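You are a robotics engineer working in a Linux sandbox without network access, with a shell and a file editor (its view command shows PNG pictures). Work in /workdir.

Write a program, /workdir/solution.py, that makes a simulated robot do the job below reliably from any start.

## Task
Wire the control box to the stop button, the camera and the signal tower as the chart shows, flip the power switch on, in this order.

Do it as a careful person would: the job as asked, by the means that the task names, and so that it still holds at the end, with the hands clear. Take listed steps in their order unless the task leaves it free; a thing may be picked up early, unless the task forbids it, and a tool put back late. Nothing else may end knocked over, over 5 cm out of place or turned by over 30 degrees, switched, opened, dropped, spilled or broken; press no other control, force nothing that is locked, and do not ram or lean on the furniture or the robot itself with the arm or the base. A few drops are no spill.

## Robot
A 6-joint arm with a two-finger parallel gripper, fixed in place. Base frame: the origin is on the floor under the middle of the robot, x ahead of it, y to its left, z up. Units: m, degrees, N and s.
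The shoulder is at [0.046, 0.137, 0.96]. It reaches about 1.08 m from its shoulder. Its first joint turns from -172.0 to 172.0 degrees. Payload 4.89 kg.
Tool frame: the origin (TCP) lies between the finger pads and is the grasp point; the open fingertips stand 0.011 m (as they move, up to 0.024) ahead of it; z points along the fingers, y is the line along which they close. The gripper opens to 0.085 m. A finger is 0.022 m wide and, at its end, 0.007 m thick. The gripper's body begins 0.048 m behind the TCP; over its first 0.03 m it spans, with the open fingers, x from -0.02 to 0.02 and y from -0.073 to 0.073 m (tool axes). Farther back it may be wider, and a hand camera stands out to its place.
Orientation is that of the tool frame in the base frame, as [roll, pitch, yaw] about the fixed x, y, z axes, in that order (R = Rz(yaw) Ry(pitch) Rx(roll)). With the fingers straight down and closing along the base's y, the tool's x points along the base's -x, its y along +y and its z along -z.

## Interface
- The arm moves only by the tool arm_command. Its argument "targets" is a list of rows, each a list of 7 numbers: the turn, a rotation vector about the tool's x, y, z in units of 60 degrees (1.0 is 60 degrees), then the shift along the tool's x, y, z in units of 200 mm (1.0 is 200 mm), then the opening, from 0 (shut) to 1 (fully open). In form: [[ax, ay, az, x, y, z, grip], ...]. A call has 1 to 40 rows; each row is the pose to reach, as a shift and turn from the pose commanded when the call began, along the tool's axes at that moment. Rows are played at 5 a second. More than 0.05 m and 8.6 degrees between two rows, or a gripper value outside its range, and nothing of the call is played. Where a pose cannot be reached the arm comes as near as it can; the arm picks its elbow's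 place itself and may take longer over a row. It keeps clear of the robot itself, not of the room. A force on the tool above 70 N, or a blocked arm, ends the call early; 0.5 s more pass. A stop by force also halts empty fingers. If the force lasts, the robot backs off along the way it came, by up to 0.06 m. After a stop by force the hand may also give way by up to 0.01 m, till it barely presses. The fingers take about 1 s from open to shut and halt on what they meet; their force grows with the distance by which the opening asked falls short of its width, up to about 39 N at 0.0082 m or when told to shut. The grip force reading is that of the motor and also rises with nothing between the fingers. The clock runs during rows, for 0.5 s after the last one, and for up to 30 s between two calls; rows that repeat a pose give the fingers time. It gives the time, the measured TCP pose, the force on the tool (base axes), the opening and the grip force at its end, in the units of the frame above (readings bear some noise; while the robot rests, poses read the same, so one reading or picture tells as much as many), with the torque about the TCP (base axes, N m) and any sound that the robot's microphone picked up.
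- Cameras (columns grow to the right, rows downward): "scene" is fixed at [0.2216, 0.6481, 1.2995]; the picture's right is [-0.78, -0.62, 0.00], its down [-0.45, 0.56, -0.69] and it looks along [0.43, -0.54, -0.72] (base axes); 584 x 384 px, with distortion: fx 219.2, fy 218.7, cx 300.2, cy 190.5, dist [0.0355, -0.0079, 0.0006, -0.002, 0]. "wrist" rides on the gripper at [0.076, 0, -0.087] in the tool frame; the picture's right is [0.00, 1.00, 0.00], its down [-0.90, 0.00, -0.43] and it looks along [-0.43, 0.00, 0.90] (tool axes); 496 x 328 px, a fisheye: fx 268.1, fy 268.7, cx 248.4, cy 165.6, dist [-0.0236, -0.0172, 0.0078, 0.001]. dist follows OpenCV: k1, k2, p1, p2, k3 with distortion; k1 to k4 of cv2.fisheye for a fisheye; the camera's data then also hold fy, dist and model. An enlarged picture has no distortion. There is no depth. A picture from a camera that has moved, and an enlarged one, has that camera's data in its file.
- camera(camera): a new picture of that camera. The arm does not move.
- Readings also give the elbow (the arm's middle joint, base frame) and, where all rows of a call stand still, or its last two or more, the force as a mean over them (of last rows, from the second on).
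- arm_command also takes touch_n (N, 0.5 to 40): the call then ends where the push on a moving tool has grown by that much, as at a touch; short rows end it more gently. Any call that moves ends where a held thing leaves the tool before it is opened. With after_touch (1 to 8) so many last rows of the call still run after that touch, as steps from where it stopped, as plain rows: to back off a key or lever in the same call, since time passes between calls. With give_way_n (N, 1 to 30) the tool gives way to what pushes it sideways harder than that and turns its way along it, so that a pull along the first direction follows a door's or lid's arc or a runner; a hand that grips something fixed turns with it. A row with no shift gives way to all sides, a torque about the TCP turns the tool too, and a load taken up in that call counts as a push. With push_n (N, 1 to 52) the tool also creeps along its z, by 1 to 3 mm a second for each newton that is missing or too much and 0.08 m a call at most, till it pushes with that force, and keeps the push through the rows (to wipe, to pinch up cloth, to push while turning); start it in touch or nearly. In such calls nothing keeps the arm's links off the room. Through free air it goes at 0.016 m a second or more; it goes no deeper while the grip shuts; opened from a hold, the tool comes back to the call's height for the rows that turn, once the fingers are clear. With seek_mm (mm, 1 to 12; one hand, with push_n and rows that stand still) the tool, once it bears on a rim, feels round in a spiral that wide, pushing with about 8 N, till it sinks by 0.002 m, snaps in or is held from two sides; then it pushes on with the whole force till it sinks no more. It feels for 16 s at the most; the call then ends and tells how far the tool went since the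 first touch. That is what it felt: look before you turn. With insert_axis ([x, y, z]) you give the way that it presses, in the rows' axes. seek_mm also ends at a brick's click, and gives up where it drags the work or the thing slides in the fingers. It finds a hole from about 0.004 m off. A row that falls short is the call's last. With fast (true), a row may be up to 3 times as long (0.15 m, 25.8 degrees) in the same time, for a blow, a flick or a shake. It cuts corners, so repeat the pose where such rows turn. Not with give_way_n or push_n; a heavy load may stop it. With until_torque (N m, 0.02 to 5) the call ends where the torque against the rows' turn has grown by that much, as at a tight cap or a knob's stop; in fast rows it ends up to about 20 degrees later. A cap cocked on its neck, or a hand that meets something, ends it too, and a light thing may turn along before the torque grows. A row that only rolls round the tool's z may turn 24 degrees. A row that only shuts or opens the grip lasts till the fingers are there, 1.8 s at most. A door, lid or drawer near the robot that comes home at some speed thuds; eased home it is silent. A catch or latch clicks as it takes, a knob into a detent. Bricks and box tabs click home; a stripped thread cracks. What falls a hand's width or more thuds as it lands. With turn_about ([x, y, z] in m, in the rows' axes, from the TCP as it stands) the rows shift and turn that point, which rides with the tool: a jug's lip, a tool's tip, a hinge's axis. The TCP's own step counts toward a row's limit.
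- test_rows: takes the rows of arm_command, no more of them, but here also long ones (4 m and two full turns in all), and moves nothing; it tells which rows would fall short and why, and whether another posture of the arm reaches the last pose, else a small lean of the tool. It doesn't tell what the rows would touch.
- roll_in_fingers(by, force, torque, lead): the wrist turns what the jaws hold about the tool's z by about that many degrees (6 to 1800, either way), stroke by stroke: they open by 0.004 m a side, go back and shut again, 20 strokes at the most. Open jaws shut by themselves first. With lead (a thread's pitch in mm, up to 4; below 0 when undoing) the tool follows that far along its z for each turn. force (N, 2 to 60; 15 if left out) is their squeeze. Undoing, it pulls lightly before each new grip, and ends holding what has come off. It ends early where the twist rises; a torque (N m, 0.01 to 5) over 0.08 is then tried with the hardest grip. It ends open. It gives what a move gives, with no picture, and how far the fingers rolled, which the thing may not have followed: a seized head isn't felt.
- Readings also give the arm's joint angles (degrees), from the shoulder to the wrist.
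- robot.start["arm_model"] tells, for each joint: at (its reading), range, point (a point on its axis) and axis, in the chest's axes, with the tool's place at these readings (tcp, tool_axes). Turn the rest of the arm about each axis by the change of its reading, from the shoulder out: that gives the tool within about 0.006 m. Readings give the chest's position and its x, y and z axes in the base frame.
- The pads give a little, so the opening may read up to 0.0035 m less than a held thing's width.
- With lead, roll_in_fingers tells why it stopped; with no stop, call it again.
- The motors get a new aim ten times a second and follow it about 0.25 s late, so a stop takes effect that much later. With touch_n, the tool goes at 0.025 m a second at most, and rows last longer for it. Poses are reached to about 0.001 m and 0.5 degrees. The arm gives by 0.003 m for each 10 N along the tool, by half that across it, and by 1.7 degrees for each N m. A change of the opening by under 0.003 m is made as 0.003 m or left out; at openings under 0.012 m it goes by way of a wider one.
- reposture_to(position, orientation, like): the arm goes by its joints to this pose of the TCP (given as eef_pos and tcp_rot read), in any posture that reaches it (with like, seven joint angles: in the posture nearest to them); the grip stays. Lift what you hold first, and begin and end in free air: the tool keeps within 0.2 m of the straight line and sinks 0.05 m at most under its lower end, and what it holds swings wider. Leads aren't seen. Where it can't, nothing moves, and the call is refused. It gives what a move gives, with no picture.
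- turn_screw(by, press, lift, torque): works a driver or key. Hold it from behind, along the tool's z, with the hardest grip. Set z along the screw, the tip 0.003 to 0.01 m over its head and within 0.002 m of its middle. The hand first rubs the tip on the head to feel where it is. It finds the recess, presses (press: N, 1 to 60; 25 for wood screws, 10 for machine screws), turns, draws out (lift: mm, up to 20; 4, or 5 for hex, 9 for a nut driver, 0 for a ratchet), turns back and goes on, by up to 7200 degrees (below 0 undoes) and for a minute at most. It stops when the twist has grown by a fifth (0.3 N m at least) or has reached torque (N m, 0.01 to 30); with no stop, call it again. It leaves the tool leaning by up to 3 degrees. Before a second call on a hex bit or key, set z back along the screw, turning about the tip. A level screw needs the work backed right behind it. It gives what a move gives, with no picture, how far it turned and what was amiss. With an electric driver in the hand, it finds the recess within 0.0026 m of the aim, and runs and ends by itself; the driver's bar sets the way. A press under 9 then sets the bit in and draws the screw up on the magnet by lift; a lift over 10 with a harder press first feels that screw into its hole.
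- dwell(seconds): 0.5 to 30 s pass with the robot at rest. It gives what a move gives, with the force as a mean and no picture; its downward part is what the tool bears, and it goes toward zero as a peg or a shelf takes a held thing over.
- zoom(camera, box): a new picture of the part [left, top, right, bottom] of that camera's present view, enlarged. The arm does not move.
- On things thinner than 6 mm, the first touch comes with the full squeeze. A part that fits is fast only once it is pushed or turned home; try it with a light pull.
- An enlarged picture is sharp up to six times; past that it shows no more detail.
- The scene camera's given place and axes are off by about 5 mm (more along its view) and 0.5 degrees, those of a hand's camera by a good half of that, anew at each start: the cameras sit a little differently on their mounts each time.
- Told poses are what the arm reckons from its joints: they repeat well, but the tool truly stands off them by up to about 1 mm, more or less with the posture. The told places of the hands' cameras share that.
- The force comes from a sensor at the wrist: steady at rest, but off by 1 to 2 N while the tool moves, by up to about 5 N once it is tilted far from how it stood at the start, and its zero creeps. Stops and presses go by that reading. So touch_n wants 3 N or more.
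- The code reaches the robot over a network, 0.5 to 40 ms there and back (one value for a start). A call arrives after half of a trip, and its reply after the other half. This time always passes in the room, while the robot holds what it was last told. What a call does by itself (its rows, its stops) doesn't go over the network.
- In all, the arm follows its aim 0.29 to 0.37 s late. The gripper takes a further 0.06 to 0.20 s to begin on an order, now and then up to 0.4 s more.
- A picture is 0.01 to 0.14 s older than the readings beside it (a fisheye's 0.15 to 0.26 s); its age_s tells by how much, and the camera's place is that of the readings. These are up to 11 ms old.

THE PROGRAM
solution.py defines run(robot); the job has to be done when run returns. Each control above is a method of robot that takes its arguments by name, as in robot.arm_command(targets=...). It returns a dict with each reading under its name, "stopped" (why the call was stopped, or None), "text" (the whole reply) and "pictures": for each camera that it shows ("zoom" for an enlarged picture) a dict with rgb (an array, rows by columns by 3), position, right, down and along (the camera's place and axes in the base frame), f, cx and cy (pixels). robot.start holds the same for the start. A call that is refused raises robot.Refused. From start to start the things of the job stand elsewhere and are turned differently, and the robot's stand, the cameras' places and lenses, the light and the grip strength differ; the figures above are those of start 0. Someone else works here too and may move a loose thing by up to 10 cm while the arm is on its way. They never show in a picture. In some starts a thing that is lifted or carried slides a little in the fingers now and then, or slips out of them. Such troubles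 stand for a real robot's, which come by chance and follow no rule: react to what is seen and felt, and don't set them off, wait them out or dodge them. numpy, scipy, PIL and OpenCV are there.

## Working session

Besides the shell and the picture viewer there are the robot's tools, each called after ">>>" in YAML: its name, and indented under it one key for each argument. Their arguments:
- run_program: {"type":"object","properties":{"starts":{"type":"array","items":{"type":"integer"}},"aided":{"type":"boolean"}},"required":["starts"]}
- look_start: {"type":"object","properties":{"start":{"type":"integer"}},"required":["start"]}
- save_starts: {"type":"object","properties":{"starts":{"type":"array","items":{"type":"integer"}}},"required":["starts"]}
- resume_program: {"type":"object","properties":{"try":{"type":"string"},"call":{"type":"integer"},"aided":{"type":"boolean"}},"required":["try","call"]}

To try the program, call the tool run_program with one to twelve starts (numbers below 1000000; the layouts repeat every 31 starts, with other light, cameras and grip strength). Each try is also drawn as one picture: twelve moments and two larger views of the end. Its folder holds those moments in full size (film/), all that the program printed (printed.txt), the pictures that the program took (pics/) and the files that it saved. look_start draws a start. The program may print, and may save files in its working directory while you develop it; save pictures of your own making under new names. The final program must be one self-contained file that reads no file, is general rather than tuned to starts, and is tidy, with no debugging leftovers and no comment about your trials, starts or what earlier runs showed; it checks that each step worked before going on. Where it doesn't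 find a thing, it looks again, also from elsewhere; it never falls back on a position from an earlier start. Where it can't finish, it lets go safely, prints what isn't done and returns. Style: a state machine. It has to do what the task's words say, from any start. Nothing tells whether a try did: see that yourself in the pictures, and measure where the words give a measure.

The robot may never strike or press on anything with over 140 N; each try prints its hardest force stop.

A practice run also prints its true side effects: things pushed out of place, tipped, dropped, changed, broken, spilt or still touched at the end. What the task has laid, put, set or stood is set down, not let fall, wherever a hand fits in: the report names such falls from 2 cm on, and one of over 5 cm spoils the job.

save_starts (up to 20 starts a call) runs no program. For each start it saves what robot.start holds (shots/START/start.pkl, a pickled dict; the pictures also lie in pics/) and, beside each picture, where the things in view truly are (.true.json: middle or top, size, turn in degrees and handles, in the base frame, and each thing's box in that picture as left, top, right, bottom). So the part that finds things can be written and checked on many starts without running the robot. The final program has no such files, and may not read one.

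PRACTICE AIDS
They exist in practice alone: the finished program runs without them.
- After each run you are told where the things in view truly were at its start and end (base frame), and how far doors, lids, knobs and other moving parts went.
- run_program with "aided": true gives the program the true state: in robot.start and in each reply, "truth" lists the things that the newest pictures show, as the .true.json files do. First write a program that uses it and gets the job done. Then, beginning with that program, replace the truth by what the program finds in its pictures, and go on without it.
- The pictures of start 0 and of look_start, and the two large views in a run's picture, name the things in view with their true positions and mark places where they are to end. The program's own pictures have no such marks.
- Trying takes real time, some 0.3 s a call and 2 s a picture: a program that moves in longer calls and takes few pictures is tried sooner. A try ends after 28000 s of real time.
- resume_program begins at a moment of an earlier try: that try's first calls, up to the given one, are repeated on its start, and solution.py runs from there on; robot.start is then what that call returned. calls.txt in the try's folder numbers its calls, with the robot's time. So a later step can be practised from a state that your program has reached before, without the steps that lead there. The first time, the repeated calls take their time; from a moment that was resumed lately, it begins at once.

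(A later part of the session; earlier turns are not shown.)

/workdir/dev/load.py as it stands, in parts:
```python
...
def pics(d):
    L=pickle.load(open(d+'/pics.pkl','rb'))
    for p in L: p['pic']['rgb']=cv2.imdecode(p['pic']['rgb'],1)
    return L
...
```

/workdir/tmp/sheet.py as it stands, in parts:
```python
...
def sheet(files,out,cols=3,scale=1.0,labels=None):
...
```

```bash
cd /workdir && cat dev/p5_plans.py dev/hook.py dev/build.sh
```

```text
# --------------------------------------------------------------------------------- planning

HOVER = 0.06
CARRY_HEIGHT = 0.052
OVER_CORDS = 0.0052
LOOP_DEPTH = 0.19
WORK_AREA = np.array([[-0.335, -0.262], [0.415, -0.075]])
# Where the left and right plugs of a lead may wait, clear of the loops of the leads before it.
PARKING = {"blue": ((-0.070, -0.130), (0.335, -0.160)), "yellow": ((-0.075, -0.245), (0.385, -0.240))}

Grasp = namedtuple("Grasp", "pose opening firm")
Tug = namedtuple("Tug", "colour grasp goal")


def pinching(point, heading, tilt, above=0.0):
    """The pose that has a point between the pads, and the fingertips on the table or above it."""
    sine, cosine = np.sin(np.radians(abs(tilt))), np.cos(np.radians(tilt))
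    height = above + FINGER_REACH * cosine + FINGER_HALF_WIDTH * sine
    return Pose.putting(-Z * (height - point[2]) / cosine, point, heading, tilt)


def within(area, points):
    points = np.asarray(points)[..., :2]
    return np.all((points >= area[0]) & (points <= area[1]), axis=-1)


def dragged(chain, goals):
    """Where a limp chain of points ends up when its first point is led straight to each goal."""
    links = np.linalg.norm(np.diff(chain, axis=0), axis=1)
    chains = np.repeat(chain[:, None], len(goals), axis=1)
    for share in np.linspace(0.0, 1.0, 16)[1:]:
        chains[0] = chain[0] + (goals - chain[0]) * share
        for k, link in enumerate(links):
            chains[k + 1] = chains[k] + link * unit(chains[k + 1] - chains[k] + 1e-9)
    return chains.transpose(1, 0, 2)


def any_near(points, place, heading, along, across):
    """Whether one of the points lies in a rectangle round a place, given by its half sides."""
    return bool(np.any(np.all(abs((points - place) @ turn(heading))[:, :2] < (along, across), axis=1)))


class Planner:
    """Finds grasps and places that suit the arm and the table as the last overview showed it."""

    def __init__(self, arm, table):
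        self.arm, self.table = arm, table
        stubs = [[plug.box + [[0.0, -0.03, -0.004], [0.0, 0.0, 0.0]]] for plug in table.seated.values()]
        self.fixed = np.vstack([DEVICES, TABS, *stubs])
        self.covered = {colour: table.covered_by(colour) for colour in LEADS}
        self.others = {colour: np.vstack([points for other, points in self.covered.items() if other != colour])
                       for colour in LEADS}

    def suits(self, grasp):
        """Whether the hand can come down to the grasp from above."""
        poses = [grasp.pose.shifted(Z * rise) for rise in (0.0, HOVER / 2, HOVER)]
        return all(self.arm.reaches(pose) and clearance(pose, grasp.opening, self.fixed) > 0.004
                   for pose in poses)

    def firm_grasp(self, plug):
        """A deep grasp from behind, fit for pushing the plug home."""
        for tilt, slack in product((20.0, 25.0, 15.0, 30.0), (0.015, 0.008)):
            grasp = Grasp(pinching(plug.position, plug.heading, tilt), plug.kind.width + slack, True)
            crowded = any_near(self.others[plug.colour], plug.position, plug.heading, 0.014,
                               grasp.opening / 2 + 0.008)
            if not crowded and self.suits(grasp):
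                return grasp
        return None

    def light_grasp(self, plug):
        """A grasp that stays above any cords beside the plug, fit for moving it elsewhere."""
        bodies = np.vstack([other.footprint for colour in LEADS for other in self.table.plugs[colour]
                            if np.linalg.norm(other.position - plug.position) > 0.014] + [np.empty((0, 3))])
        top = plug.place(np.linspace([-0.009, 0.0, 0.006], [0.012, 0.0, 0.006], 8))
        if any(self.table.tint_at(colour, top).max() > 0.4 for colour in set(LEADS) - {plug.colour}):
            return None
        for slack, tilt in product((0.015, 0.008), (5.0, 15.0, 25.0)):
            grasp = Grasp(pinching(plug.position, plug.heading, tilt, OVER_CORDS), plug.kind.width + slack, False)
            crowded = any_near(bodies, plug.position, plug.heading, 0.016, grasp.opening / 2 + 0.011)
            if not crowded and self.suits(grasp):
                return grasp
        return None

    def cord_grasp(self, colour, point, heading):
        opening = 0.016
        if any_near(self.others[colour], point, heading, 0.022, opening / 2 + 0.009):
            return None
        grasps = (Grasp(pinching(point, heading + half_turn, tilt), opening, False)
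                  for tilt in (0.0, 8.0, -8.0) for half_turn in (0.0, 180.0))
        return next(filter(self.suits, grasps), None)

    def openness(self, plug):
        """How much room there is around a plug, up to what is plenty."""
        gaps = np.linalg.norm((self.others[plug.colour] - plug.position)[:, :2], axis=1)
        edge = min(*(plug.position[:2] - WORK_AREA[0]), *(WORK_AREA[1] - plug.position[:2]))
        return min(0.04, gaps.min(initial=1.0), 0.02 + edge)

    def tethered(self, colour, places, cord_length):
        """Whether so much cord reaches from the lead's seated plug, if any, to each of the places."""
        gaps = [np.linalg.norm(places - plug.place(TAIL * X), axis=-1)
                for plug in self.table.seated.values() if plug.colour == colour]
        return np.max([np.zeros(np.shape(places)[:-1]), *gaps], axis=0) < cord_length - 0.04

    def spot_near(self, plug, wanted, heading):
        """A place near a wanted one to lay the plug, from which it can be taken firmly."""
        steps = np.arange(-0.12, 0.121, 0.015)
        places = plane(np.array([*wanted[:2], 0.0]), X, Y, steps, steps).reshape(-1, 3)
        places = places[within(WORK_AREA, places)
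                        & self.tethered(plug.colour, places, LEADS[plug.colour].cord_length)]
        spots = [Plug.lying(plug.colour, place, heading) for place in places]
        spots.sort(key=lambda spot: np.linalg.norm(spot.position[:2] - wanted[:2]) - 4.0 * self.openness(spot))
        return next((spot for spot in spots
                     if self.arm.reaches(pinching(spot.position, heading, 15.0).shifted(Z * HOVER), 0.0)
                     and self.firm_grasp(spot)), None)

    def in_the_way(self, colour, of):
        """Whether a loose lead lies where another's loop is to hang."""
        left, right = (SOCKET_X[socket] for socket in WIRING[of])
        loop = [[left - 0.03, -LOOP_DEPTH], [right + 0.02, 0.0]]
        return within(np.array(loop), self.covered[colour]).sum() > 12

    def tug(self, plug):
        """A pull on its cord that should leave the plug where it can be taken."""
        cord = self.table.cord_from(plug)
        shifts = np.array([level(heading) * length for heading in np.arange(0.0, 360.0, 30.0)
                           for length in (0.04, 0.07, 0.10, 0.14)])
        options = []
        for index in range(5, len(cord) - 2, 2):
            rest = LEADS[plug.colour].cord_length - index * CORD_STEP
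            if rest < (0.12 if len(self.table.open_sockets(plug.colour)) == 1 else 0.03):
                break
            grasp = self.cord_grasp(plug.colour, cord[index], heading_of(cord[index - 2] - cord[index + 2]))
            goals = cord[index] + shifts
            goals = goals[within(WORK_AREA, goals) & self.tethered(plug.colour, goals, rest)]
            if grasp is None or not len(goals):
                continue
            chain = np.vstack([cord[index:1:-4], cord[0], plug.position * [1, 1, 0] + CORD_RADIUS * Z])
            for goal, (*_, tail, place) in zip(goals, dragged(chain, goals)):
                moved = Plug.lying(plug.colour, place, heading_of(place - tail))
                tug = Tug(plug.colour, grasp, grasp.pose.shifted(goal - cord[index]))
                cost = (0.15 * np.linalg.norm(goal - cord[index]) + 0.1 * index * CORD_STEP
                        + 0.0001 * abs(wrap(moved.heading - plug.heading)) - self.openness(moved))
                if np.linalg.norm(moved.position - plug.position) > 0.02:
                    options.append((cost, moved, tug))
        options = [(moved, tug) for _, moved, tug in sorted(options, key=lambda option: option[0])[:250]
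                   if self.arm.reaches(tug.goal)]
        freeing = (tug for moved, tug in options if self.firm_grasp(moved))
        return next(freeing, options[0][1] if options else None)


# ---- dev hook
import pickle as _pk, time as _tm, traceback as _tb
_LOG = open('log.txt', 'w')
def log(*a): print(*a, file=_LOG, flush=True)
class _Spy:
    def __init__(s, robot): s._r = robot; s.n = 0; s.last = robot.start; s.pics = []; s.start = robot.start; s.truth = None; s.Refused = robot.Refused
    def __getattr__(s, name):
        f = getattr(s._r, name)
        def call(**kw):
            r = f(**kw); s.n += 1
            if 'eef_pos' in r: s.last = r
            s.truth = r.get('truth') or s.truth
            for cam, p in (r.get('pictures') or {}).items():
                s.pics.append({'n': s.n, 'cam': cam, 'pic': p, 'tcp': s.last['eef_pos'], 'rot': s.last['tcp_rot'], 'w': s.last['gripper_width'], 'truth': r.get('truth')})
            if name == 'arm_command':
                log(f"#{s.n} t={r['clock']} rows={len(kw['targets'])} p={r['eef_pos']} r={r['tcp_rot']} F={r.get('mean force', r['wrist_force'])} w={r['gripper_width']} j7={r['joint angles'][6]} el={r['joint angles'][3]} {r.get('heard', '')} {(r['stopped'] or '')[:110]} {[l[:120] for l in r['text'].splitlines() if 'reach' in l] or ''}")
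            else: log(f"#{s.n} {name}")
            return r
        return call
_run = run
def run(robot):
    spy = _Spy(robot); t = _tm.time()
    try: _run(spy)
    finally:
        log('real', round(_tm.time() - t), 'pics', len(spy.pics))
        for p in spy.pics: p['pic'] = {**p['pic'], 'rgb': cv2.imencode('.png', np.ascontiguousarray(p['pic']['rgb']))[1]}
        _pk.dump(spy.pics, open('pics.pkl', 'wb'))
_N = [0]
def dev_survey(job):
    _pk.dump((job.survey.frame.origin, job.survey.frame.yaw, job.survey.mount), open('sv.pkl', 'wb'))
    log('   survey', job.survey.frame, np.round(job.survey.mount * 1e3, 1), len(job.survey.sightings))
def dev_truth(job, plug):
    tr = job.robot.truth
    if not tr: return ''
    F = job.arm.frame
    L = [t for t in tr if t['name'] == plug.colour + ' plug']
    if not L: return ''
    t = min(L, key=lambda t: np.linalg.norm(F.from_base(t['centre']) - plug.position))
    h = t['yaw'] + 90 - F.yaw
    c = plug.place(X * (0.005 if plug.colour == 'blue' else 0.003))
    return f"TRUE-est {np.round((F.from_base(t['centre']) - c) @ turn(plug.heading) * 1e3, 1)} dh={wrap(h - plug.heading):.1f} tilt={t['tilt']} pitch={plug.pitch:.1f}"
def dev_fit(job, view, guess, fit):
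    im = view.rgb[..., ::-1].copy()
    m = getattr(fit_plug, 'mask', None)
    if m is not None and fit.overlap: im[m ^ ndimage.binary_erosion(m)] = (255, 255, 255)
    for s in fit.plug.kind.solids:
        cv2.polylines(im, [cv2.convexHull(np.int32(view.project(fit.plug.place(s)) * 16))], True, (0, 255, 0), 1, cv2.LINE_AA, 4)
    cv2.putText(im, f"#{job.robot.n} {fit.overlap:.2f}", (4, 490), 0, 0.7, (0, 255, 255), 2)
    cv2.imwrite(f"fit{job.robot.n:03d}.jpg", im)
    job.robot.pics[-1]['guess'] = (guess.colour, guess.position, guess.axes); job.robot.pics[-1]['neutral'] = job.neutral
    log('   fit', guess.colour, round(fit.overlap, 2), np.round(fit.plug.position * 1e3, 1), round(fit.plug.heading, 1), 'moved', np.round((fit.plug.position - guess.position) @ guess.axes * 1e3, 1), dev_truth(job, fit.plug))
def dev_map(job):
    M = job.table
    g = plane(Z * 0.005, X, Y, np.arange(-0.42, 0.5, 0.001), np.arange(0.05, -0.33, -0.001))
    im = np.ascontiguousarray(M.view.sample(g).astype(np.uint8)[..., ::-1])
    px = lambda p: (int((p[0] + 0.42) * 1000), int((0.05 - p[1]) * 1000))
    for L in M.plugs.values():
        for p in L: cv2.arrowedLine(im, px(p.place(X * 0.02)), px(p.place(X * 0.05)), (0, 255, 0), 1)
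    cv2.putText(im, f"#{job.robot.n}", (4, 372), 0, 0.8, (0, 255, 255), 2)
    cv2.imwrite(f"map{job.robot.n:03d}.jpg", im)
    log('   map', list(M.seated), {c: [(*np.int32(p.position[:2] * 1e3).tolist(), int(p.heading)) for p in L] for c, L in M.plugs.items()})
#!/bin/bash
# build.sh dev | final
cd /workdir/dev
if [ "$1" = dev ]; then cat p[1-9]_*.py hook.py > ../solution.py
else cat p[1-9]_*.py | grep -v '# dev$' > ../solution.py; fi
python3 -m py_compile ../solution.py && wc -l ../solution.py; rm -rf ../__pycache__
```

```bash
cd /workdir && cat dev/p6_job.py
```

```text
# ---------------------------------------------------------------------------------- the job

# Hand camera views of the sockets: x along the row, heading, tilt and distance.
SOCKET_VIEWS = [(-0.07, 90, 40, 0.25), (-0.20, 120, 40, 0.22), (-0.15, 55, 30, 0.23), (0.02, 120, 40, 0.22),
                (0.14, 90, 25, 0.24), (0.20, 60, 40, 0.22), (0.24, 90, 40, 0.22)]
# Hand camera places for an overview of the table, with the hand's tilt.
OVERVIEWS = [((0.02, -0.18, 0.38), -5.5), ((-0.12, -0.16, 0.33), -8.0), ((0.14, -0.22, 0.34), -3.0)]
# How far a plug may be from where it is expected: shifts along and turns about its own axes.
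LYING_SPREAD = np.array([0.010, 0.010, 0.001, 3.0, 4.0, 15.0])
HELD_SPREAD = np.array([0.0015, 0.002, 0.0015, 0.1, 7.0, 0.1])
SEATED_SPREAD = np.array([0.004, 0.001, 0.0003, 1.0, 1.0, 1.0])
# Where a plug is tried on its socket, one place after the other.
TRIES = np.array([(0, 0, 0), (0, 0, -1.8), (0, 0, 1.8), (1.4, 0, 0), (-1.4, 0, 0), (0, 0, -3.5), (0, 0, 3.5)]) / 1000
# Where, ahead of the TCP and above it, the middle of a plug must be for a hard push.
FIRM_HOLD = np.array([[-0.005, -0.0255], [0.008, -0.010]])
STAND_OFF = 0.030
LOOK_BACK = np.array([0.0, -0.02, 0.06])
HARDEST_PUSH = 54.0
PAST_THE_RIM = 0.0032
MOST_PARKINGS = 3
MOST_SETBACKS = 40
MOST_OVERVIEWS = 70


class Job:
    """The state machine: each state is a method that returns the next one."""

    def __init__(self, robot):
        self.robot = robot
        self.arm = Arm(robot)
        self.survey = self.lens = self.neutral = self.table = self.planner = None
        self.plug = self.grasp = self.socket = self.spot = self.tug = None
        self.held = None                # the plug in the fingers, in the hand's axes
        self.socket_shift = np.zeros(3)
        self.seated = {}                # for each socket, the plug that is home in it
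        self.in_doubt = None            # a socket in which a plug may have been left loose
        self.parked = Counter()
        self.powered = False
        self.setbacks = self.overviews = self.blind_looks = self.tries = 0

    def run(self):
        state = self.find_rig
        while state:
            log('STATE', state.__name__)  # dev
            try:
                state = state()
            except (Setback, self.robot.Refused) as trouble:
                print(f"{state.__name__}: {trouble}")
                log('SETBACK', state.__name__, trouble)  # dev
                self.setbacks += 1
                state = self.recover if self.setbacks <= MOST_SETBACKS + 3 else None
        self.report()

    # ------------------------------------------------------------------------------ helpers

    def picture(self):
        return self.robot.camera(camera="wrist")["pictures"]["wrist"]

    def close_up(self, points):
        """An enlarged view of the points, or None if the hand camera does not show them."""
        picture = self.survey.pictures[0]
        position, axes = self.arm.reading()
        lens = axes @ self.lens
        now = {**picture, "position": position + lens[:, 3], "right": lens[:, 0], "down": lens[:, 1],
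               "along": lens[:, 2]}
        pixels = self.survey.view(now).project(points)
        size = np.array(picture["rgb"].shape[1::-1])
        side = np.clip(np.ptp(pixels, axis=0).max(), 90, size.min())
        corner = np.clip((pixels.min(axis=0) + pixels.max(axis=0) - side) / 2, 0, size - side)
        box = [int(value) for value in (*corner, *corner + side)]
        return self.survey.view(self.robot.zoom(camera="wrist", box=box)["pictures"]["zoom"])

    def sight_plug(self, guess, spread, also=()):
        around = guess.place(corners([[TAIL - 0.012, -0.02, -0.01], [0.035, 0.02, 0.01]]))
        view = self.close_up(np.vstack([around, *also]))
        pads = [self.arm.measured.place(finger_outline(self.arm.width, side)[0]) for side in (-1, 1) if self.held]
        fit = fit_plug(view, lead_tints(view.rgb, self.neutral), guess, spread, pads)
        dev_fit(self, view, guess, fit)  # dev
        return fit, view

    def obstacles(self):
        return np.vstack([DEVICES, *([plug.box] for plug in self.seated.values())])

    def travel(self, goal, opening):
        """Takes the empty hand to a pose, over everything that stands on the table."""
        wide = max(opening, self.arm.opening)
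        for height in (0.09, 0.12, 0.15, 0.19, 0.24):
            above = [self.arm.pose.raised_to(height), goal.raised_to(height)]
            way = self.arm.way(above, 0.02)[len(self.arm.way(above[:1], 0.02)) - 1:]
            if all(clearance(pose, wide, self.obstacles()) > 0.012 for pose in way):
                break
        if above[0].position[2] > self.arm.pose.position[2] + 0.001:
            self.arm.move(above[0], step=0.025)
        self.arm.go(above[1], goal, opening=opening)

    def touch_down(self, pose, beyond=0.004):
        """Lowers the hand to a pose until it feels something. Gives how far short of it that was."""
        if not self.arm.move(pose.shifted(Z * 0.012), step=0.01, touch=6.0):
            self.arm.move(pose.shifted(-Z * beyond), step=0.002, touch=4.0)
        return self.arm.measured.position[2] - pose.position[2]

    def leaning(self, held, seated):
        """The hand's pose that has a held plug home; a round one may be rolled, to spare the arm."""
        tilt = np.clip(-held.pitch, 11.0, 32.0)
        leans = (0.0, 10.0, -10.0, 20.0, -20.0) if held.kind.round_pin else (0.0,)
        poses = [Pose.putting(held.tip, seated.tip, seated.heading, tilt, lean) for lean in leans]
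        return next((pose for pose in poses if self.arm.reaches(pose, 0.04)),
                    max(poses, key=lambda pose: self.arm.posture(pose)[2]))

    def at_socket(self, depth):
        """The hand's pose that has the held plug's tip so deep in its socket."""
        seated = Plug.seated(self.held.colour, self.survey.sockets[self.socket])
        return self.leaning(self.held, seated).shifted(Y * (depth - seated.kind.pin))

    def held_plug(self):
        return self.held.carried(HAND, self.arm.measured)

    def check_hold(self):
        if not 0.011 < self.arm.width < 0.022:
            raise Setback(f"the {self.held.colour} plug is not in the fingers")

    # ------------------------------------------------------------------------ finding things

    def find_rig(self):
        """Finds the row of devices roughly: in the scene camera, else by a look around."""
        self.arm.frame = BASE
        scene = self.robot.camera(camera="scene") if self.setbacks else self.robot.start
        rig = find_rig(scene["pictures"]["scene"])
        for bearing, tilt in [(b, t) for t in (15.0, 30.0) for b in (50.0, 20.0, 80.0, -10.0, -40.0)]:
            if rig is not None:
                break
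            self.arm.go(Pose(level(bearing) * 0.5 + Z * 1.15, bearing, tilt))
            rig = find_rig(self.picture())
        if rig is None:
            raise Setback("the devices are nowhere to be seen")
        self.arm.frame = rig
        return self.survey_sockets

    def survey_sockets(self):
        """Measures the sockets and the hand camera's mount."""
        for x in (0.0, -0.06, 0.06):
            pose = Pose.looking([x, 0.0, 0.06], 0.42, 90.0, 10.0)
            if self.arm.reaches(pose):
                self.arm.go(pose.raised_to(self.arm.pose.position[2]), pose)
                rig = find_rig(self.picture())
                if rig is not None:
                    break
        else:
            raise Setback("the hand camera does not show the devices")
        survey = Survey(rig)
        for x, heading, tilt, distance in SOCKET_VIEWS:
            self.arm.frame = survey.frame
            pose = Pose.looking([x, 0.0, SOCKET_Z], distance, heading, tilt)
            if self.arm.reaches(pose):
                self.arm.go(pose)
                survey.add(self.picture())
        if survey.seldom_seen():
            raise Setback(f"no clear sight of the sockets {survey.seldom_seen()}")
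        position, axes = self.arm.reading()
        last = survey.pictures[-1]
        self.lens = axes.T @ np.column_stack([last["right"], last["down"], last["along"],
                                              last["position"] - position])
        self.survey, self.arm.frame = survey, survey.frame
        dev_survey(self)  # dev
        return self.look_over

    def look_over(self):
        """Takes an overview of the table."""
        self.overviews += 1
        if self.overviews > MOST_OVERVIEWS:
            return self.withdraw
        place, tilt = OVERVIEWS[self.blind_looks % len(OVERVIEWS)]
        self.travel(Pose.putting(CAMERA_PLACE, place, 90.0, tilt), FULL_OPENING)
        self.map_table(self.picture())
        return self.feel_table if self.survey.table_height is None else self.choose

    def map_table(self, picture):
        view = self.survey.view(picture)
        bare = MAP_POINTS[within(WORK_AREA, MAP_POINTS) & view.shows(MAP_POINTS)]
        self.neutral = np.median(view.rgb[tuple(np.int32(view.project(bare)).T[::-1])], axis=0)
        self.table = TableMap(view, self.neutral, self.seated)
        self.seated = dict(self.table.seated)
        self.planner = Planner(self.arm, self.table)
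        dev_map(self)  # dev

    def feel_table(self):
        """Touches a bare spot of the table, which pins down the heights of the survey."""
        spots = plane(0.0, X, Y, np.arange(-0.15, 0.15, 0.02), np.arange(-0.26, -0.07, 0.02)).reshape(-1, 3)
        covered = np.vstack(list(self.planner.covered.values()))
        spot = max(spots, key=lambda spot: np.linalg.norm(covered - spot, axis=1).min(initial=1.0))
        pose = pinching(spot, 90.0, 0.0)
        self.travel(pose.shifted(Z * HOVER), 0.015)
        height = self.touch_down(pose, 0.008)
        if abs(height) > 0.0065:
            raise Setback("the table is not where it was seen")
        self.arm.move(pose.shifted(Z * HOVER))
        self.survey.table_height = self.survey.frame.origin[2] + height
        self.survey.fit()
        self.arm.frame = self.survey.frame
        dev_survey(self)  # dev
        self.map_table(self.table.view.picture)
        return self.choose

    # ------------------------------------------------------------------------------ deciding

    def choose(self):
        """Picks the next plug to move: out of the way of the lead in turn, or into its socket."""
        waiting = [colour for colour in WIRING if self.table.open_sockets(colour)]
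        if not waiting:
            return self.check_wiring
        colour, self.socket, self.spot = waiting[0], None, None
        if self.choose_parking(colour):
            return self.plan_grasp
        sockets, plugs = self.table.open_sockets(colour), self.table.plugs[colour]
        if len(plugs) < len(sockets):
            self.blind_looks += 1
            if not plugs or self.blind_looks % len(OVERVIEWS):
                raise Setback(f"a {colour} plug is not in sight")
        self.blind_looks = 0
        self.plug, self.socket = max(zip(plugs, sockets), key=lambda pair: (
            self.planner.firm_grasp(pair[0]) is not None, self.planner.light_grasp(pair[0]) is not None))
        return self.plan_grasp

    def choose_parking(self, in_turn):
        """Chooses a plug, and a spot for it, of a lead that lies where an earlier one's loop belongs."""
        order = list(WIRING)
        for colour in reversed(PARKING):
            earlier = order[:min(order.index(in_turn) + 1, order.index(colour))]
            if len(self.table.plugs[colour]) < 2 or not any(self.planner.in_the_way(colour, of) for of in earlier):
                continue
            for end, heading in ((1, 0.0), (0, 180.0)):
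                plug, wanted = self.table.plugs[colour][end], np.array(PARKING[colour][end])
                if self.parked[colour, end] < MOST_PARKINGS:
                    spot = self.planner.spot_near(plug, wanted, heading)
                    if spot and np.linalg.norm(spot.position - plug.position) > 0.035:
                        self.parked[colour, end] += 1
                        self.plug, self.spot = plug, spot
                        return True
        return False

    def choose_grasp(self):
        self.grasp = self.planner.firm_grasp(self.plug) or self.planner.light_grasp(self.plug)
        return self.grasp

    def plan_grasp(self):
        """Plans to take the chosen plug; where the hand cannot get at it, to tug it free first."""
        if self.choose_grasp():
            return self.hover_over_plug
        self.tug = self.planner.tug(self.plug)
        if self.tug is None:
            self.blind_looks += 1
            raise Setback(f"there is no room to take the {self.plug.colour} lead")
        return self.pull_cord

    # ------------------------------------------------------------------------ moving a lead

    def hover_over_plug(self):
        """Goes over the chosen plug and measures it from close by."""
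        for _ in range(3):
            self.travel(self.grasp.pose.shifted(Z * HOVER), self.grasp.opening)
            fit, _ = self.sight_plug(self.plug, LYING_SPREAD)
            if fit.overlap < 0.7:
                raise Setback(f"the {self.plug.colour} plug is not where it was seen")
            moved = np.linalg.norm(fit.plug.position - self.plug.position)
            self.plug = fit.plug
            if not self.choose_grasp():
                return self.plan_grasp
            if moved < 0.014:
                return self.take_plug
        raise Setback(f"the {self.plug.colour} plug does not lie still")

    def grip(self, grasp):
        """Comes down to a grasp by feel and shuts the fingers."""
        self.arm.move(grasp.pose.shifted(Z * 0.03), opening=grasp.opening, step=0.02)
        short = self.touch_down(grasp.pose, 0.0 if grasp.pose.lowest > 0.002 else 0.003)
        log('   short', round(short * 1e3, 1))  # dev
        if short > 0.002:
            raise Setback("the fingers came down on something")
        self.arm.move(self.arm.measured.shifted(Z * 0.0006))
        self.arm.set_opening(0.0)

    def note_hold(self):
        """Notes where the chosen plug sits in the fingers that have just shut on it."""
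        plug = self.plug.carried(self.arm.measured, HAND)
        self.held = Plug(plug.colour, plug.position * [1, 0, 1], turn(0.0, plug.pitch))
        self.check_hold()

    def take_plug(self):
        self.grip(self.grasp)
        self.note_hold()
        if self.socket and self.grasp.firm and self.plug.kind.width - 0.001 < self.arm.width < 0.0167:
            return self.carry_to_socket
        if self.spot is None:
            front = self.survey.sockets[self.socket] - Y * 0.11
            onward = unit(front - self.plug.position) * 0.04
            self.spot = self.planner.spot_near(self.plug, self.plug.position + onward, self.plug.heading)
        if self.spot is None:
            raise Setback(f"there is no room to lay the {self.plug.colour} plug down")
        return self.lay_plug

    def draw(self, *waypoints):
        """Moves what is held, but does not pull hard on it."""
        if self.arm.move(*waypoints, step=0.02, touch=9.0):
            raise Setback("the lead has caught on something")

    def carry(self, goal):
        """Lifts the held plug a little and takes it, clear of the devices, to above a pose."""
        lifted, goal = (pose.shifted(Z * (CARRY_HEIGHT - pose.place(self.held.position)[2]))
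                        for pose in (self.arm.pose, goal))
        nearest = max(-0.035, lifted.place(self.held.tip)[1] + 0.002)
        for back in (0.0, 0.02, 0.04, 0.07, 0.10):
            route = [lifted, lifted.shifted(-Y * back), goal]
            if all(clearance(pose, self.arm.width, self.obstacles()) > 0.004
                   and pose.place(self.held.tip)[1] < nearest for pose in self.arm.way(route, 0.01)[5:]):
                break
        self.draw(*route)
        self.check_hold()

    def carry_to_socket(self):
        self.carry(self.at_socket(-0.07))
        self.arm.go(self.at_socket(-STAND_OFF), step=0.01)
        self.tries = 0
        return self.aim

    def lay_plug(self):
        poses = (Pose.putting(self.held.position, self.spot.position, self.spot.heading, tilt)
                 for tilt in (self.arm.pose.tilt, 15.0))
        pose = next((pose for pose in poses if self.arm.reaches(pose.shifted(Z * 0.045), 0.0)), None)
        if pose is None:
            raise Setback("the spot for the plug is out of reach")
        self.carry(pose)
        self.set_down()
        return self.look_over

    def set_down(self):
        self.touch_down(self.arm.pose.shifted(-Z * (self.held_plug().position[2] - 0.007)), 0.001)
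        self.held = None
        self.arm.set_opening(self.arm.width + 0.012)

    def pull_cord(self):
        """Pinches a cord and draws it to another place."""
        colour, grasp, goal = self.tug
        log('   tug', colour, np.round(grasp.pose.position, 3), np.round(goal.position, 3))  # dev
        self.travel(grasp.pose.shifted(Z * HOVER), grasp.opening)
        self.grip(grasp)
        if not 0.0008 < self.arm.width < 0.0055:
            raise Setback(f"the fingers did not get the {colour} cord alone")
        lift = Z * 0.022
        self.draw(grasp.pose.shifted(lift), goal.shifted(lift), goal.shifted(Z * 0.004))
        self.arm.set_opening(grasp.opening)
        return self.look_over

    # ---------------------------------------------------------------------------- plugging in

    def aim(self):
        """Measures the held plug and its socket in one picture."""
        self.check_hold()
        socket = self.survey.sockets[self.socket]
        around = socket + corners([[-0.014, 0.0, -0.013], [0.014, 0.0, 0.013]])
        fit, view = self.sight_plug(self.held_plug(), HELD_SPREAD, [around])
        held = fit.plug.carried(self.arm.measured, HAND)
        log('   held', np.round(held.position * 1e3, 1), round(held.pitch, 1))  # dev
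        if fit.overlap < 0.88 or not 7.0 < -held.pitch < 36.0 or not within(FIRM_HOLD, held.position[::2]):
            raise Setback(f"the {held.colour} plug has shifted too far in the fingers")
        seen = sight_socket(view, self.socket, socket, 0.003)
        self.held, self.socket_shift = held, np.zeros(3) if seen is None else seen - socket
        log('   socket', seen is not None and np.round(self.socket_shift * 1e3, 1))  # dev
        return self.push_home

    def push_home(self):
        """Pushes the plug in step by step until it snaps home; backs off if it meets the rim."""
        shift = self.socket_shift + TRIES[self.tries]
        travel, pin = -0.004, self.held.kind.pin
        wanted = self.at_socket(travel).shifted(shift)
        self.arm.move(wanted.shifted(-Y * 0.004), step=0.008)
        self.arm.move(wanted, step=0.002, rest=2)
        miss = (wanted.place(self.held.tip) - self.held_plug().tip) * [1, 0, 1]
        log('   miss', np.round(miss * 1e3, 1))  # dev
        shift = shift + 0.6 * miss
        idle, self.arm.sounds, self.in_doubt = self.arm.force, [], self.socket
        depth = push = 0.0
        while push < HARDEST_PUSH and depth < pin + 0.006 and (push < 15.0 or depth > PAST_THE_RIM):
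            travel += 0.004 if push < 5.0 or (depth > PAST_THE_RIM and push < 30.0) else 0.0025
            if travel > pin + 0.03:
                break
            self.arm.move(self.at_socket(travel).shifted(shift), step=0.002, rest=2)
            load, depth = self.arm.force - idle, self.held_plug().tip[1]
            push = -load[1]
            log('   push', round(travel * 1e3, 1), round(depth * 1e3, 1), np.round(load, 1), self.arm.sounds[-1], dev_truth(self, self.held_plug()))  # dev
            if self.arm.heard("snap"):
                return self.let_go_of_plug
            shift = shift + np.clip(load * [1, 0, 1] / 9000.0, -0.0006, 0.0006)
        self.arm.go(self.at_socket(-0.004).shifted(shift), self.at_socket(-STAND_OFF), step=0.006)
        self.tries += 1
        if self.tries == len(TRIES):
            raise Setback(f"the {self.held.colour} plug does not go into {self.socket}")
        return self.aim

    def let_go_of_plug(self):
        """Takes the push off the plug that has snapped home, opens and backs away."""
        self.seated[self.socket] = Plug.seated(self.held.colour, self.survey.sockets[self.socket])
        for _ in range(3):
            if -self.arm.force[1] < 4.0:
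                break
            self.arm.move(self.arm.pose.shifted(Y * (self.arm.force[1] + 2.0) / 3000.0), step=0.003, rest=2)
        self.held = None
        self.arm.set_opening(0.030)
        pose = self.arm.pose
        self.arm.go(pose.shifted(pose.axes[:, 2] * 0.03), pose.shifted(LOOK_BACK), step=0.015)
        return self.inspect_socket

    def socket_grasp(self, socket):
        """A plug that is home in the socket, and the hand's pose that would hold it."""
        colour = next(colour for colour, sockets in WIRING.items() if socket in sockets)
        plug = Plug.seated(colour, self.survey.sockets[socket])
        return plug, self.leaning(Plug(colour, -Z * 0.021, turn(0.0, -20.0)), plug)

    def sight_seated(self, socket):
        """The plug that a close look shows at a socket, if any, and whether it is home."""
        plug, pose = self.socket_grasp(socket)
        if np.linalg.norm(pose.shifted(LOOK_BACK).position - self.arm.pose.position) > 0.03:
            self.travel(pose.shifted(LOOK_BACK), 0.030)
        fit, _ = self.sight_plug(plug, SEATED_SPREAD)
        short = plug.position - fit.plug.position
        if fit.overlap < 0.7 or abs(short[0]) > 0.004:
            return None, False
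        return fit.plug, short[1] < 0.0022 and socket in self.seated

    def inspect_socket(self):
        """Looks at the socket in doubt; a plug that hangs loosely in it is pushed in anew."""
        self.socket = self.in_doubt
        self.plug, home = self.sight_seated(self.socket)
        if not home:
            self.seated.pop(self.socket, None)
            if self.plug is not None:
                return self.retake_plug
        self.in_doubt = None
        return self.look_over

    def retake_plug(self):
        """Takes a plug that hangs in its socket and draws it back."""
        home, pose = self.socket_grasp(self.socket)
        pose = pose.shifted(self.plug.position - home.position)
        self.arm.move(pose.shifted(pose.axes[:, 2] * 0.03), opening=0.030, step=0.015)
        if self.arm.move(pose, step=0.005, rest=1, touch=6.0):
            raise Setback("the fingers came down on something")
        self.arm.set_opening(0.0)
        self.note_hold()
        self.arm.go(pose.shifted(-Y * 0.02), self.at_socket(-STAND_OFF), step=0.004)
        self.tries = 0
        return self.aim

    # ------------------------------------------------------------------------------ finishing

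    def check_wiring(self):
        """Looks closely at every plug once more before the power goes on."""
        for socket in sorted(self.seated, key=SOCKET_X.get, reverse=True):
            if not self.sight_seated(socket)[1]:
                self.in_doubt = socket
                return self.inspect_socket
        return self.switch_on

    def switch_on(self):
        """Presses the rocker's ON end with the shut fingers, then feels whether it has stayed down."""
        top = Pose(ROCKER + X * 0.008 + Z * (FINGER_REACH + 0.004), 90.0)
        self.travel(top.shifted(Z * 0.04), 0.0)
        idle, self.arm.sounds = self.arm.force, []
        self.touch_down(top, 0.008)
        while not self.arm.heard("click") and self.arm.measured.position[2] > top.position[2] - 0.0034:
            if (self.arm.force - idle)[2] > 45.0 or self.arm.pose.position[2] < top.position[2] - 0.025:
                break
            self.arm.move(self.arm.pose.shifted(-Z * 0.002), rest=2)
        self.arm.go(top.shifted(Z * 0.013), step=0.01)
        height = self.touch_down(top, 0.008)
        log('   rocker', height, self.arm.heard("click"))  # dev
        self.powered = -0.0062 < height < -0.0022
        if not self.powered:
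            raise Setback("the power switch has not gone over")
        return self.withdraw

    def recover(self):
        """Sets down what the fingers hold, and starts again from a look at the table."""
        giving_up = self.setbacks >= MOST_SETBACKS
        if self.survey is None:
            return None if giving_up else self.find_rig
        if self.held is not None and self.arm.width > 0.008:
            back = self.arm.pose.shifted(Y * min(0.0, -0.085 - self.held_plug().position[1]))
            if not (self.arm.move(back, step=0.01, touch=12.0) and self.in_doubt):
                self.set_down()
        self.held = None
        self.arm.set_opening(max(self.arm.opening, self.arm.width + 0.010))
        if giving_up:
            return self.withdraw
        return self.inspect_socket if self.in_doubt else self.look_over

    def withdraw(self):
        place, tilt = OVERVIEWS[0]
        self.travel(Pose.putting(CAMERA_PLACE, place, 90.0, tilt), FULL_OPENING)
        self.picture()  # dev
        return None

    def report(self):
        missing = [f"the {colour} lead is not in {socket}" for colour, sockets in WIRING.items()
                   for socket in sockets if socket not in self.seated]
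        missing += [] if self.powered else ["the power is not on"]
        print("Not done: " + "; ".join(missing) if missing else "All three leads are wired and the power is on.")


def run(robot):
    Job(robot).run()
```

```bash
cd /workdir; ls runs | tail -30; cat tmp/sum.py; cat dev/load.py
```

```text
010_start0
011_start14
011_start25
011_start4
011_start5
011_start6
011_start8
012_start11
012_start13
012_start19
012_start24
012_start3
012_start7
013_start0
014_start1
014_start13
014_start19
014_start25
015_start11
015_start14
015_start15
015_start2
015_start24
015_start26
015_start27
015_start29
015_start3
015_start4
015_start5
015_start7
import sys,glob,re
for d in sorted(glob.glob('/workdir/runs/'+sys.argv[1]),key=lambda d:(d.split('/')[-1][:3],int(d.split('start')[-1]))):
    try: L=open(d+'/log.txt').read().splitlines()
    except: print(d,'no log'); continue
    st=[l.split()[1] for l in L if l.startswith('STATE')]
    snaps=[]
    for i,l in enumerate(L):
        if l.startswith('   push') and 'snap' in l:
            prev=[-float(re.search(r'\[\s*\S+\s+(\S+)',x).group(1)) for x in L[max(0,i-30):i+1] if x.startswith('   push')][-3:]
            snaps.append(int(max(prev)))
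    t=[re.search(r't=(\S+)',l).group(1) for l in L if l.startswith('#') and ' t=' in l][-1]
    print(d.split('/')[-1],'t',t,[l for l in L if l.startswith('real')],{k:st.count(k) for k in ('look_over','lay_plug','pull_cord','push_home','retake_plug')},snaps,[l[10:17]+l[-6:] for l in L if 'rocker' in l])
    for i,l in enumerate(L):
        if l.startswith('SETBACK'):
            n=[x.split()[0] for x in L[:i] if x.startswith('#')]
            print('     ',n[-1] if n else '',l[8:150])
import pickle,cv2,glob,os,numpy as np
def pics(d):
    L=pickle.load(open(d+'/pics.pkl','rb'))
    for p in L: p['pic']['rgb']=cv2.imdecode(p['pic']['rgb'],1)
    return L
def src(*parts):
    return ''.join(open(f'/workdir/dev/{p}').read() for p in parts)
```

View /workdir/start0/pics/000_scene.png

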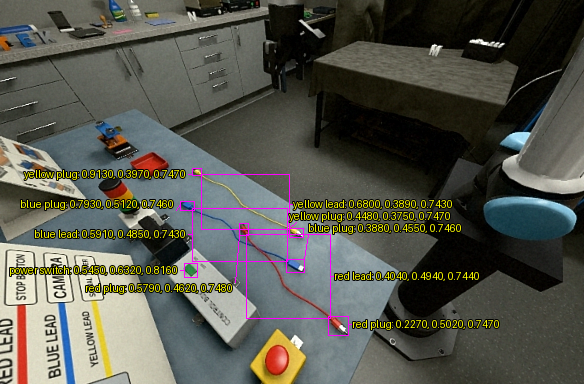

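```bash
cd /workdir && cat tmp/sheet.py; ls shots/0 shots/0/pics; ls runs/015_start3 | head -60; python3 - <<'E'
import sys; sys.path.insert(0,'dev')
from load import *
L=pics('runs/015_start3')
for p in L[:12]: print(p['n'],p['cam'],p['tcp'],p['rot'],p['pic']['rgb'].shape)
ims=[p['pic']['rgb'][::-1,::-1,::-1] for p in L[:9] if p['cam']=='wrist']
while len(ims)%3: ims.append(ims[0]*0)
cv2.imwrite('tmp/a.png',np.vstack([np.hstack(ims[i:i+3]) for i in range(0,len(ims),3)]))
E
```

```text
import sys,cv2,numpy as np
def sheet(files,out,cols=3,scale=1.0,labels=None):
    ims=[]
    for i,f in enumerate(files):
        im=cv2.imread(f) if isinstance(f,str) else f
        im=cv2.resize(im,None,fx=scale,fy=scale,interpolation=cv2.INTER_AREA if scale<1 else cv2.INTER_CUBIC)
        if labels: cv2.putText(im,str(labels[i]),(4,18),0,0.6,(0,255,255),2)
        ims.append(im)
    h=max(i.shape[0] for i in ims);w=max(i.shape[1] for i in ims)
    rows=(len(ims)+cols-1)//cols
    S=np.zeros((rows*h,cols*w,3),np.uint8)
    for i,im in enumerate(ims):
        r,c=divmod(i,cols);S[r*h:r*h+im.shape[0],c*w:c*w+im.shape[1]]=im
    cv2.imwrite(out,S)
shots/0:
pics
start.pkl

shots/0/pics:
000_scene.json
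000_scene.png
000_scene.true.json
000_wrist.json
000_wrist.png
000_wrist.true.json
calls.txt
film
film.png
fit025.jpg
fit039.jpg
fit047.jpg
fit058.jpg
fit062.jpg
fit070.jpg
fit081.jpg
fit085.jpg
fit093.jpg
fit104.jpg
fit108.jpg
fit116.jpg
fit127.jpg
fit131.jpg
fit139.jpg
fit149.jpg
fit153.jpg
fit161.jpg
fit174.jpg
fit178.jpg
fit180.jpg
fit182.jpg
fit184.jpg
fit186.jpg
fit188.jpg
log.txt
map018.jpg
map022.jpg
map037.jpg
map060.jpg
map083.jpg
map106.jpg
map129.jpg
map151.jpg
map176.jpg
pics
pics.pkl
printed.txt
solution.py
sv.pkl
2 wrist [0.4379, 0.5468, 1.0544] [179.9, 10.0, -90.7] (328, 496, 3)
4 wrist [0.3759, 0.5862, 0.854] [180.0, 40.2, -89.8] (328, 496, 3)
6 wrist [0.2871, 0.6248, 0.8501] [179.8, 39.8, -60.1] (328, 496, 3)
8 wrist [0.2477, 0.6284, 0.8704] [-180.0, 30.1, -125.1] (328, 496, 3)
10 wrist [0.5067, 0.6193, 0.8506] [-179.8, 40.2, -60.1] (328, 496, 3)
12 wrist [0.5836, 0.6146, 0.8832] [-180.0, 24.9, -90.0] (328, 496, 3)
14 wrist [0.6012, 0.6201, 0.8509] [-179.7, 40.2, -120.0] (328, 496, 3)
16 wrist [0.6848, 0.6091, 0.8528] [-179.9, 39.9, -90.2] (328, 496, 3)
18 wrist [0.4648, 0.5825, 1.0251] [-180.0, -5.5, -90.1] (328, 496, 3)
25 zoom [0.6795, 0.5148, 0.8267] [-179.7, 20.1, 170.2] (496, 496, 3)
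37 wrist [0.4647, 0.5823, 1.0252] [-179.9, -5.4, -90.1] (328, 496, 3)
39 zoom [0.6038, 0.628, 0.8259] [-179.9, 15.2, 169.9] (496, 496, 3)
```

View /workdir/tmp/a.png

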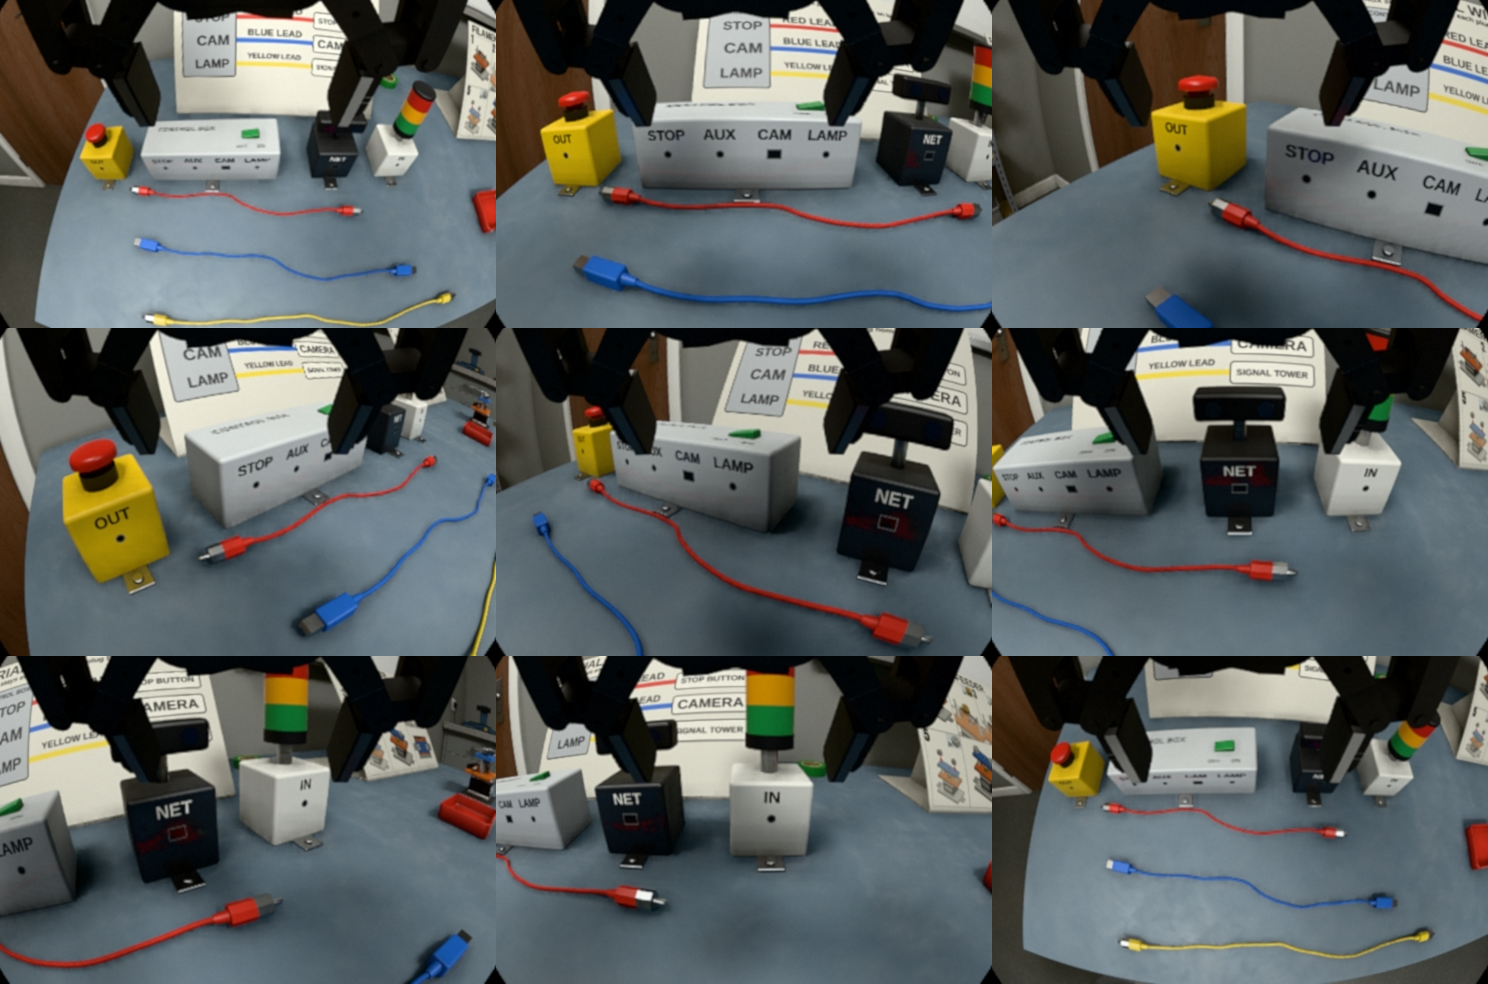

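```bash
cd /workdir && python3 - <<'E'
import sys,glob; sys.path.insert(0,'dev'); sys.path.insert(0,'tmp')
from load import *
from sheet import sheet
ims=[];lab=[]
for d in sorted(glob.glob('runs/01[345]_*')):
    L=[p for p in pics(d) if p['cam']=='wrist']
    p=[p for p in L if abs(p['rot'][1]-40)<2][0]
    ims.append(np.ascontiguousarray(p['pic']['rgb'][::-1,::-1,::-1][0:190,110:420])); lab.append(d.split('start')[1])
sheet(ims,'tmp/a.png',5,1.0,lab)
E
```

```text
(no output)
```

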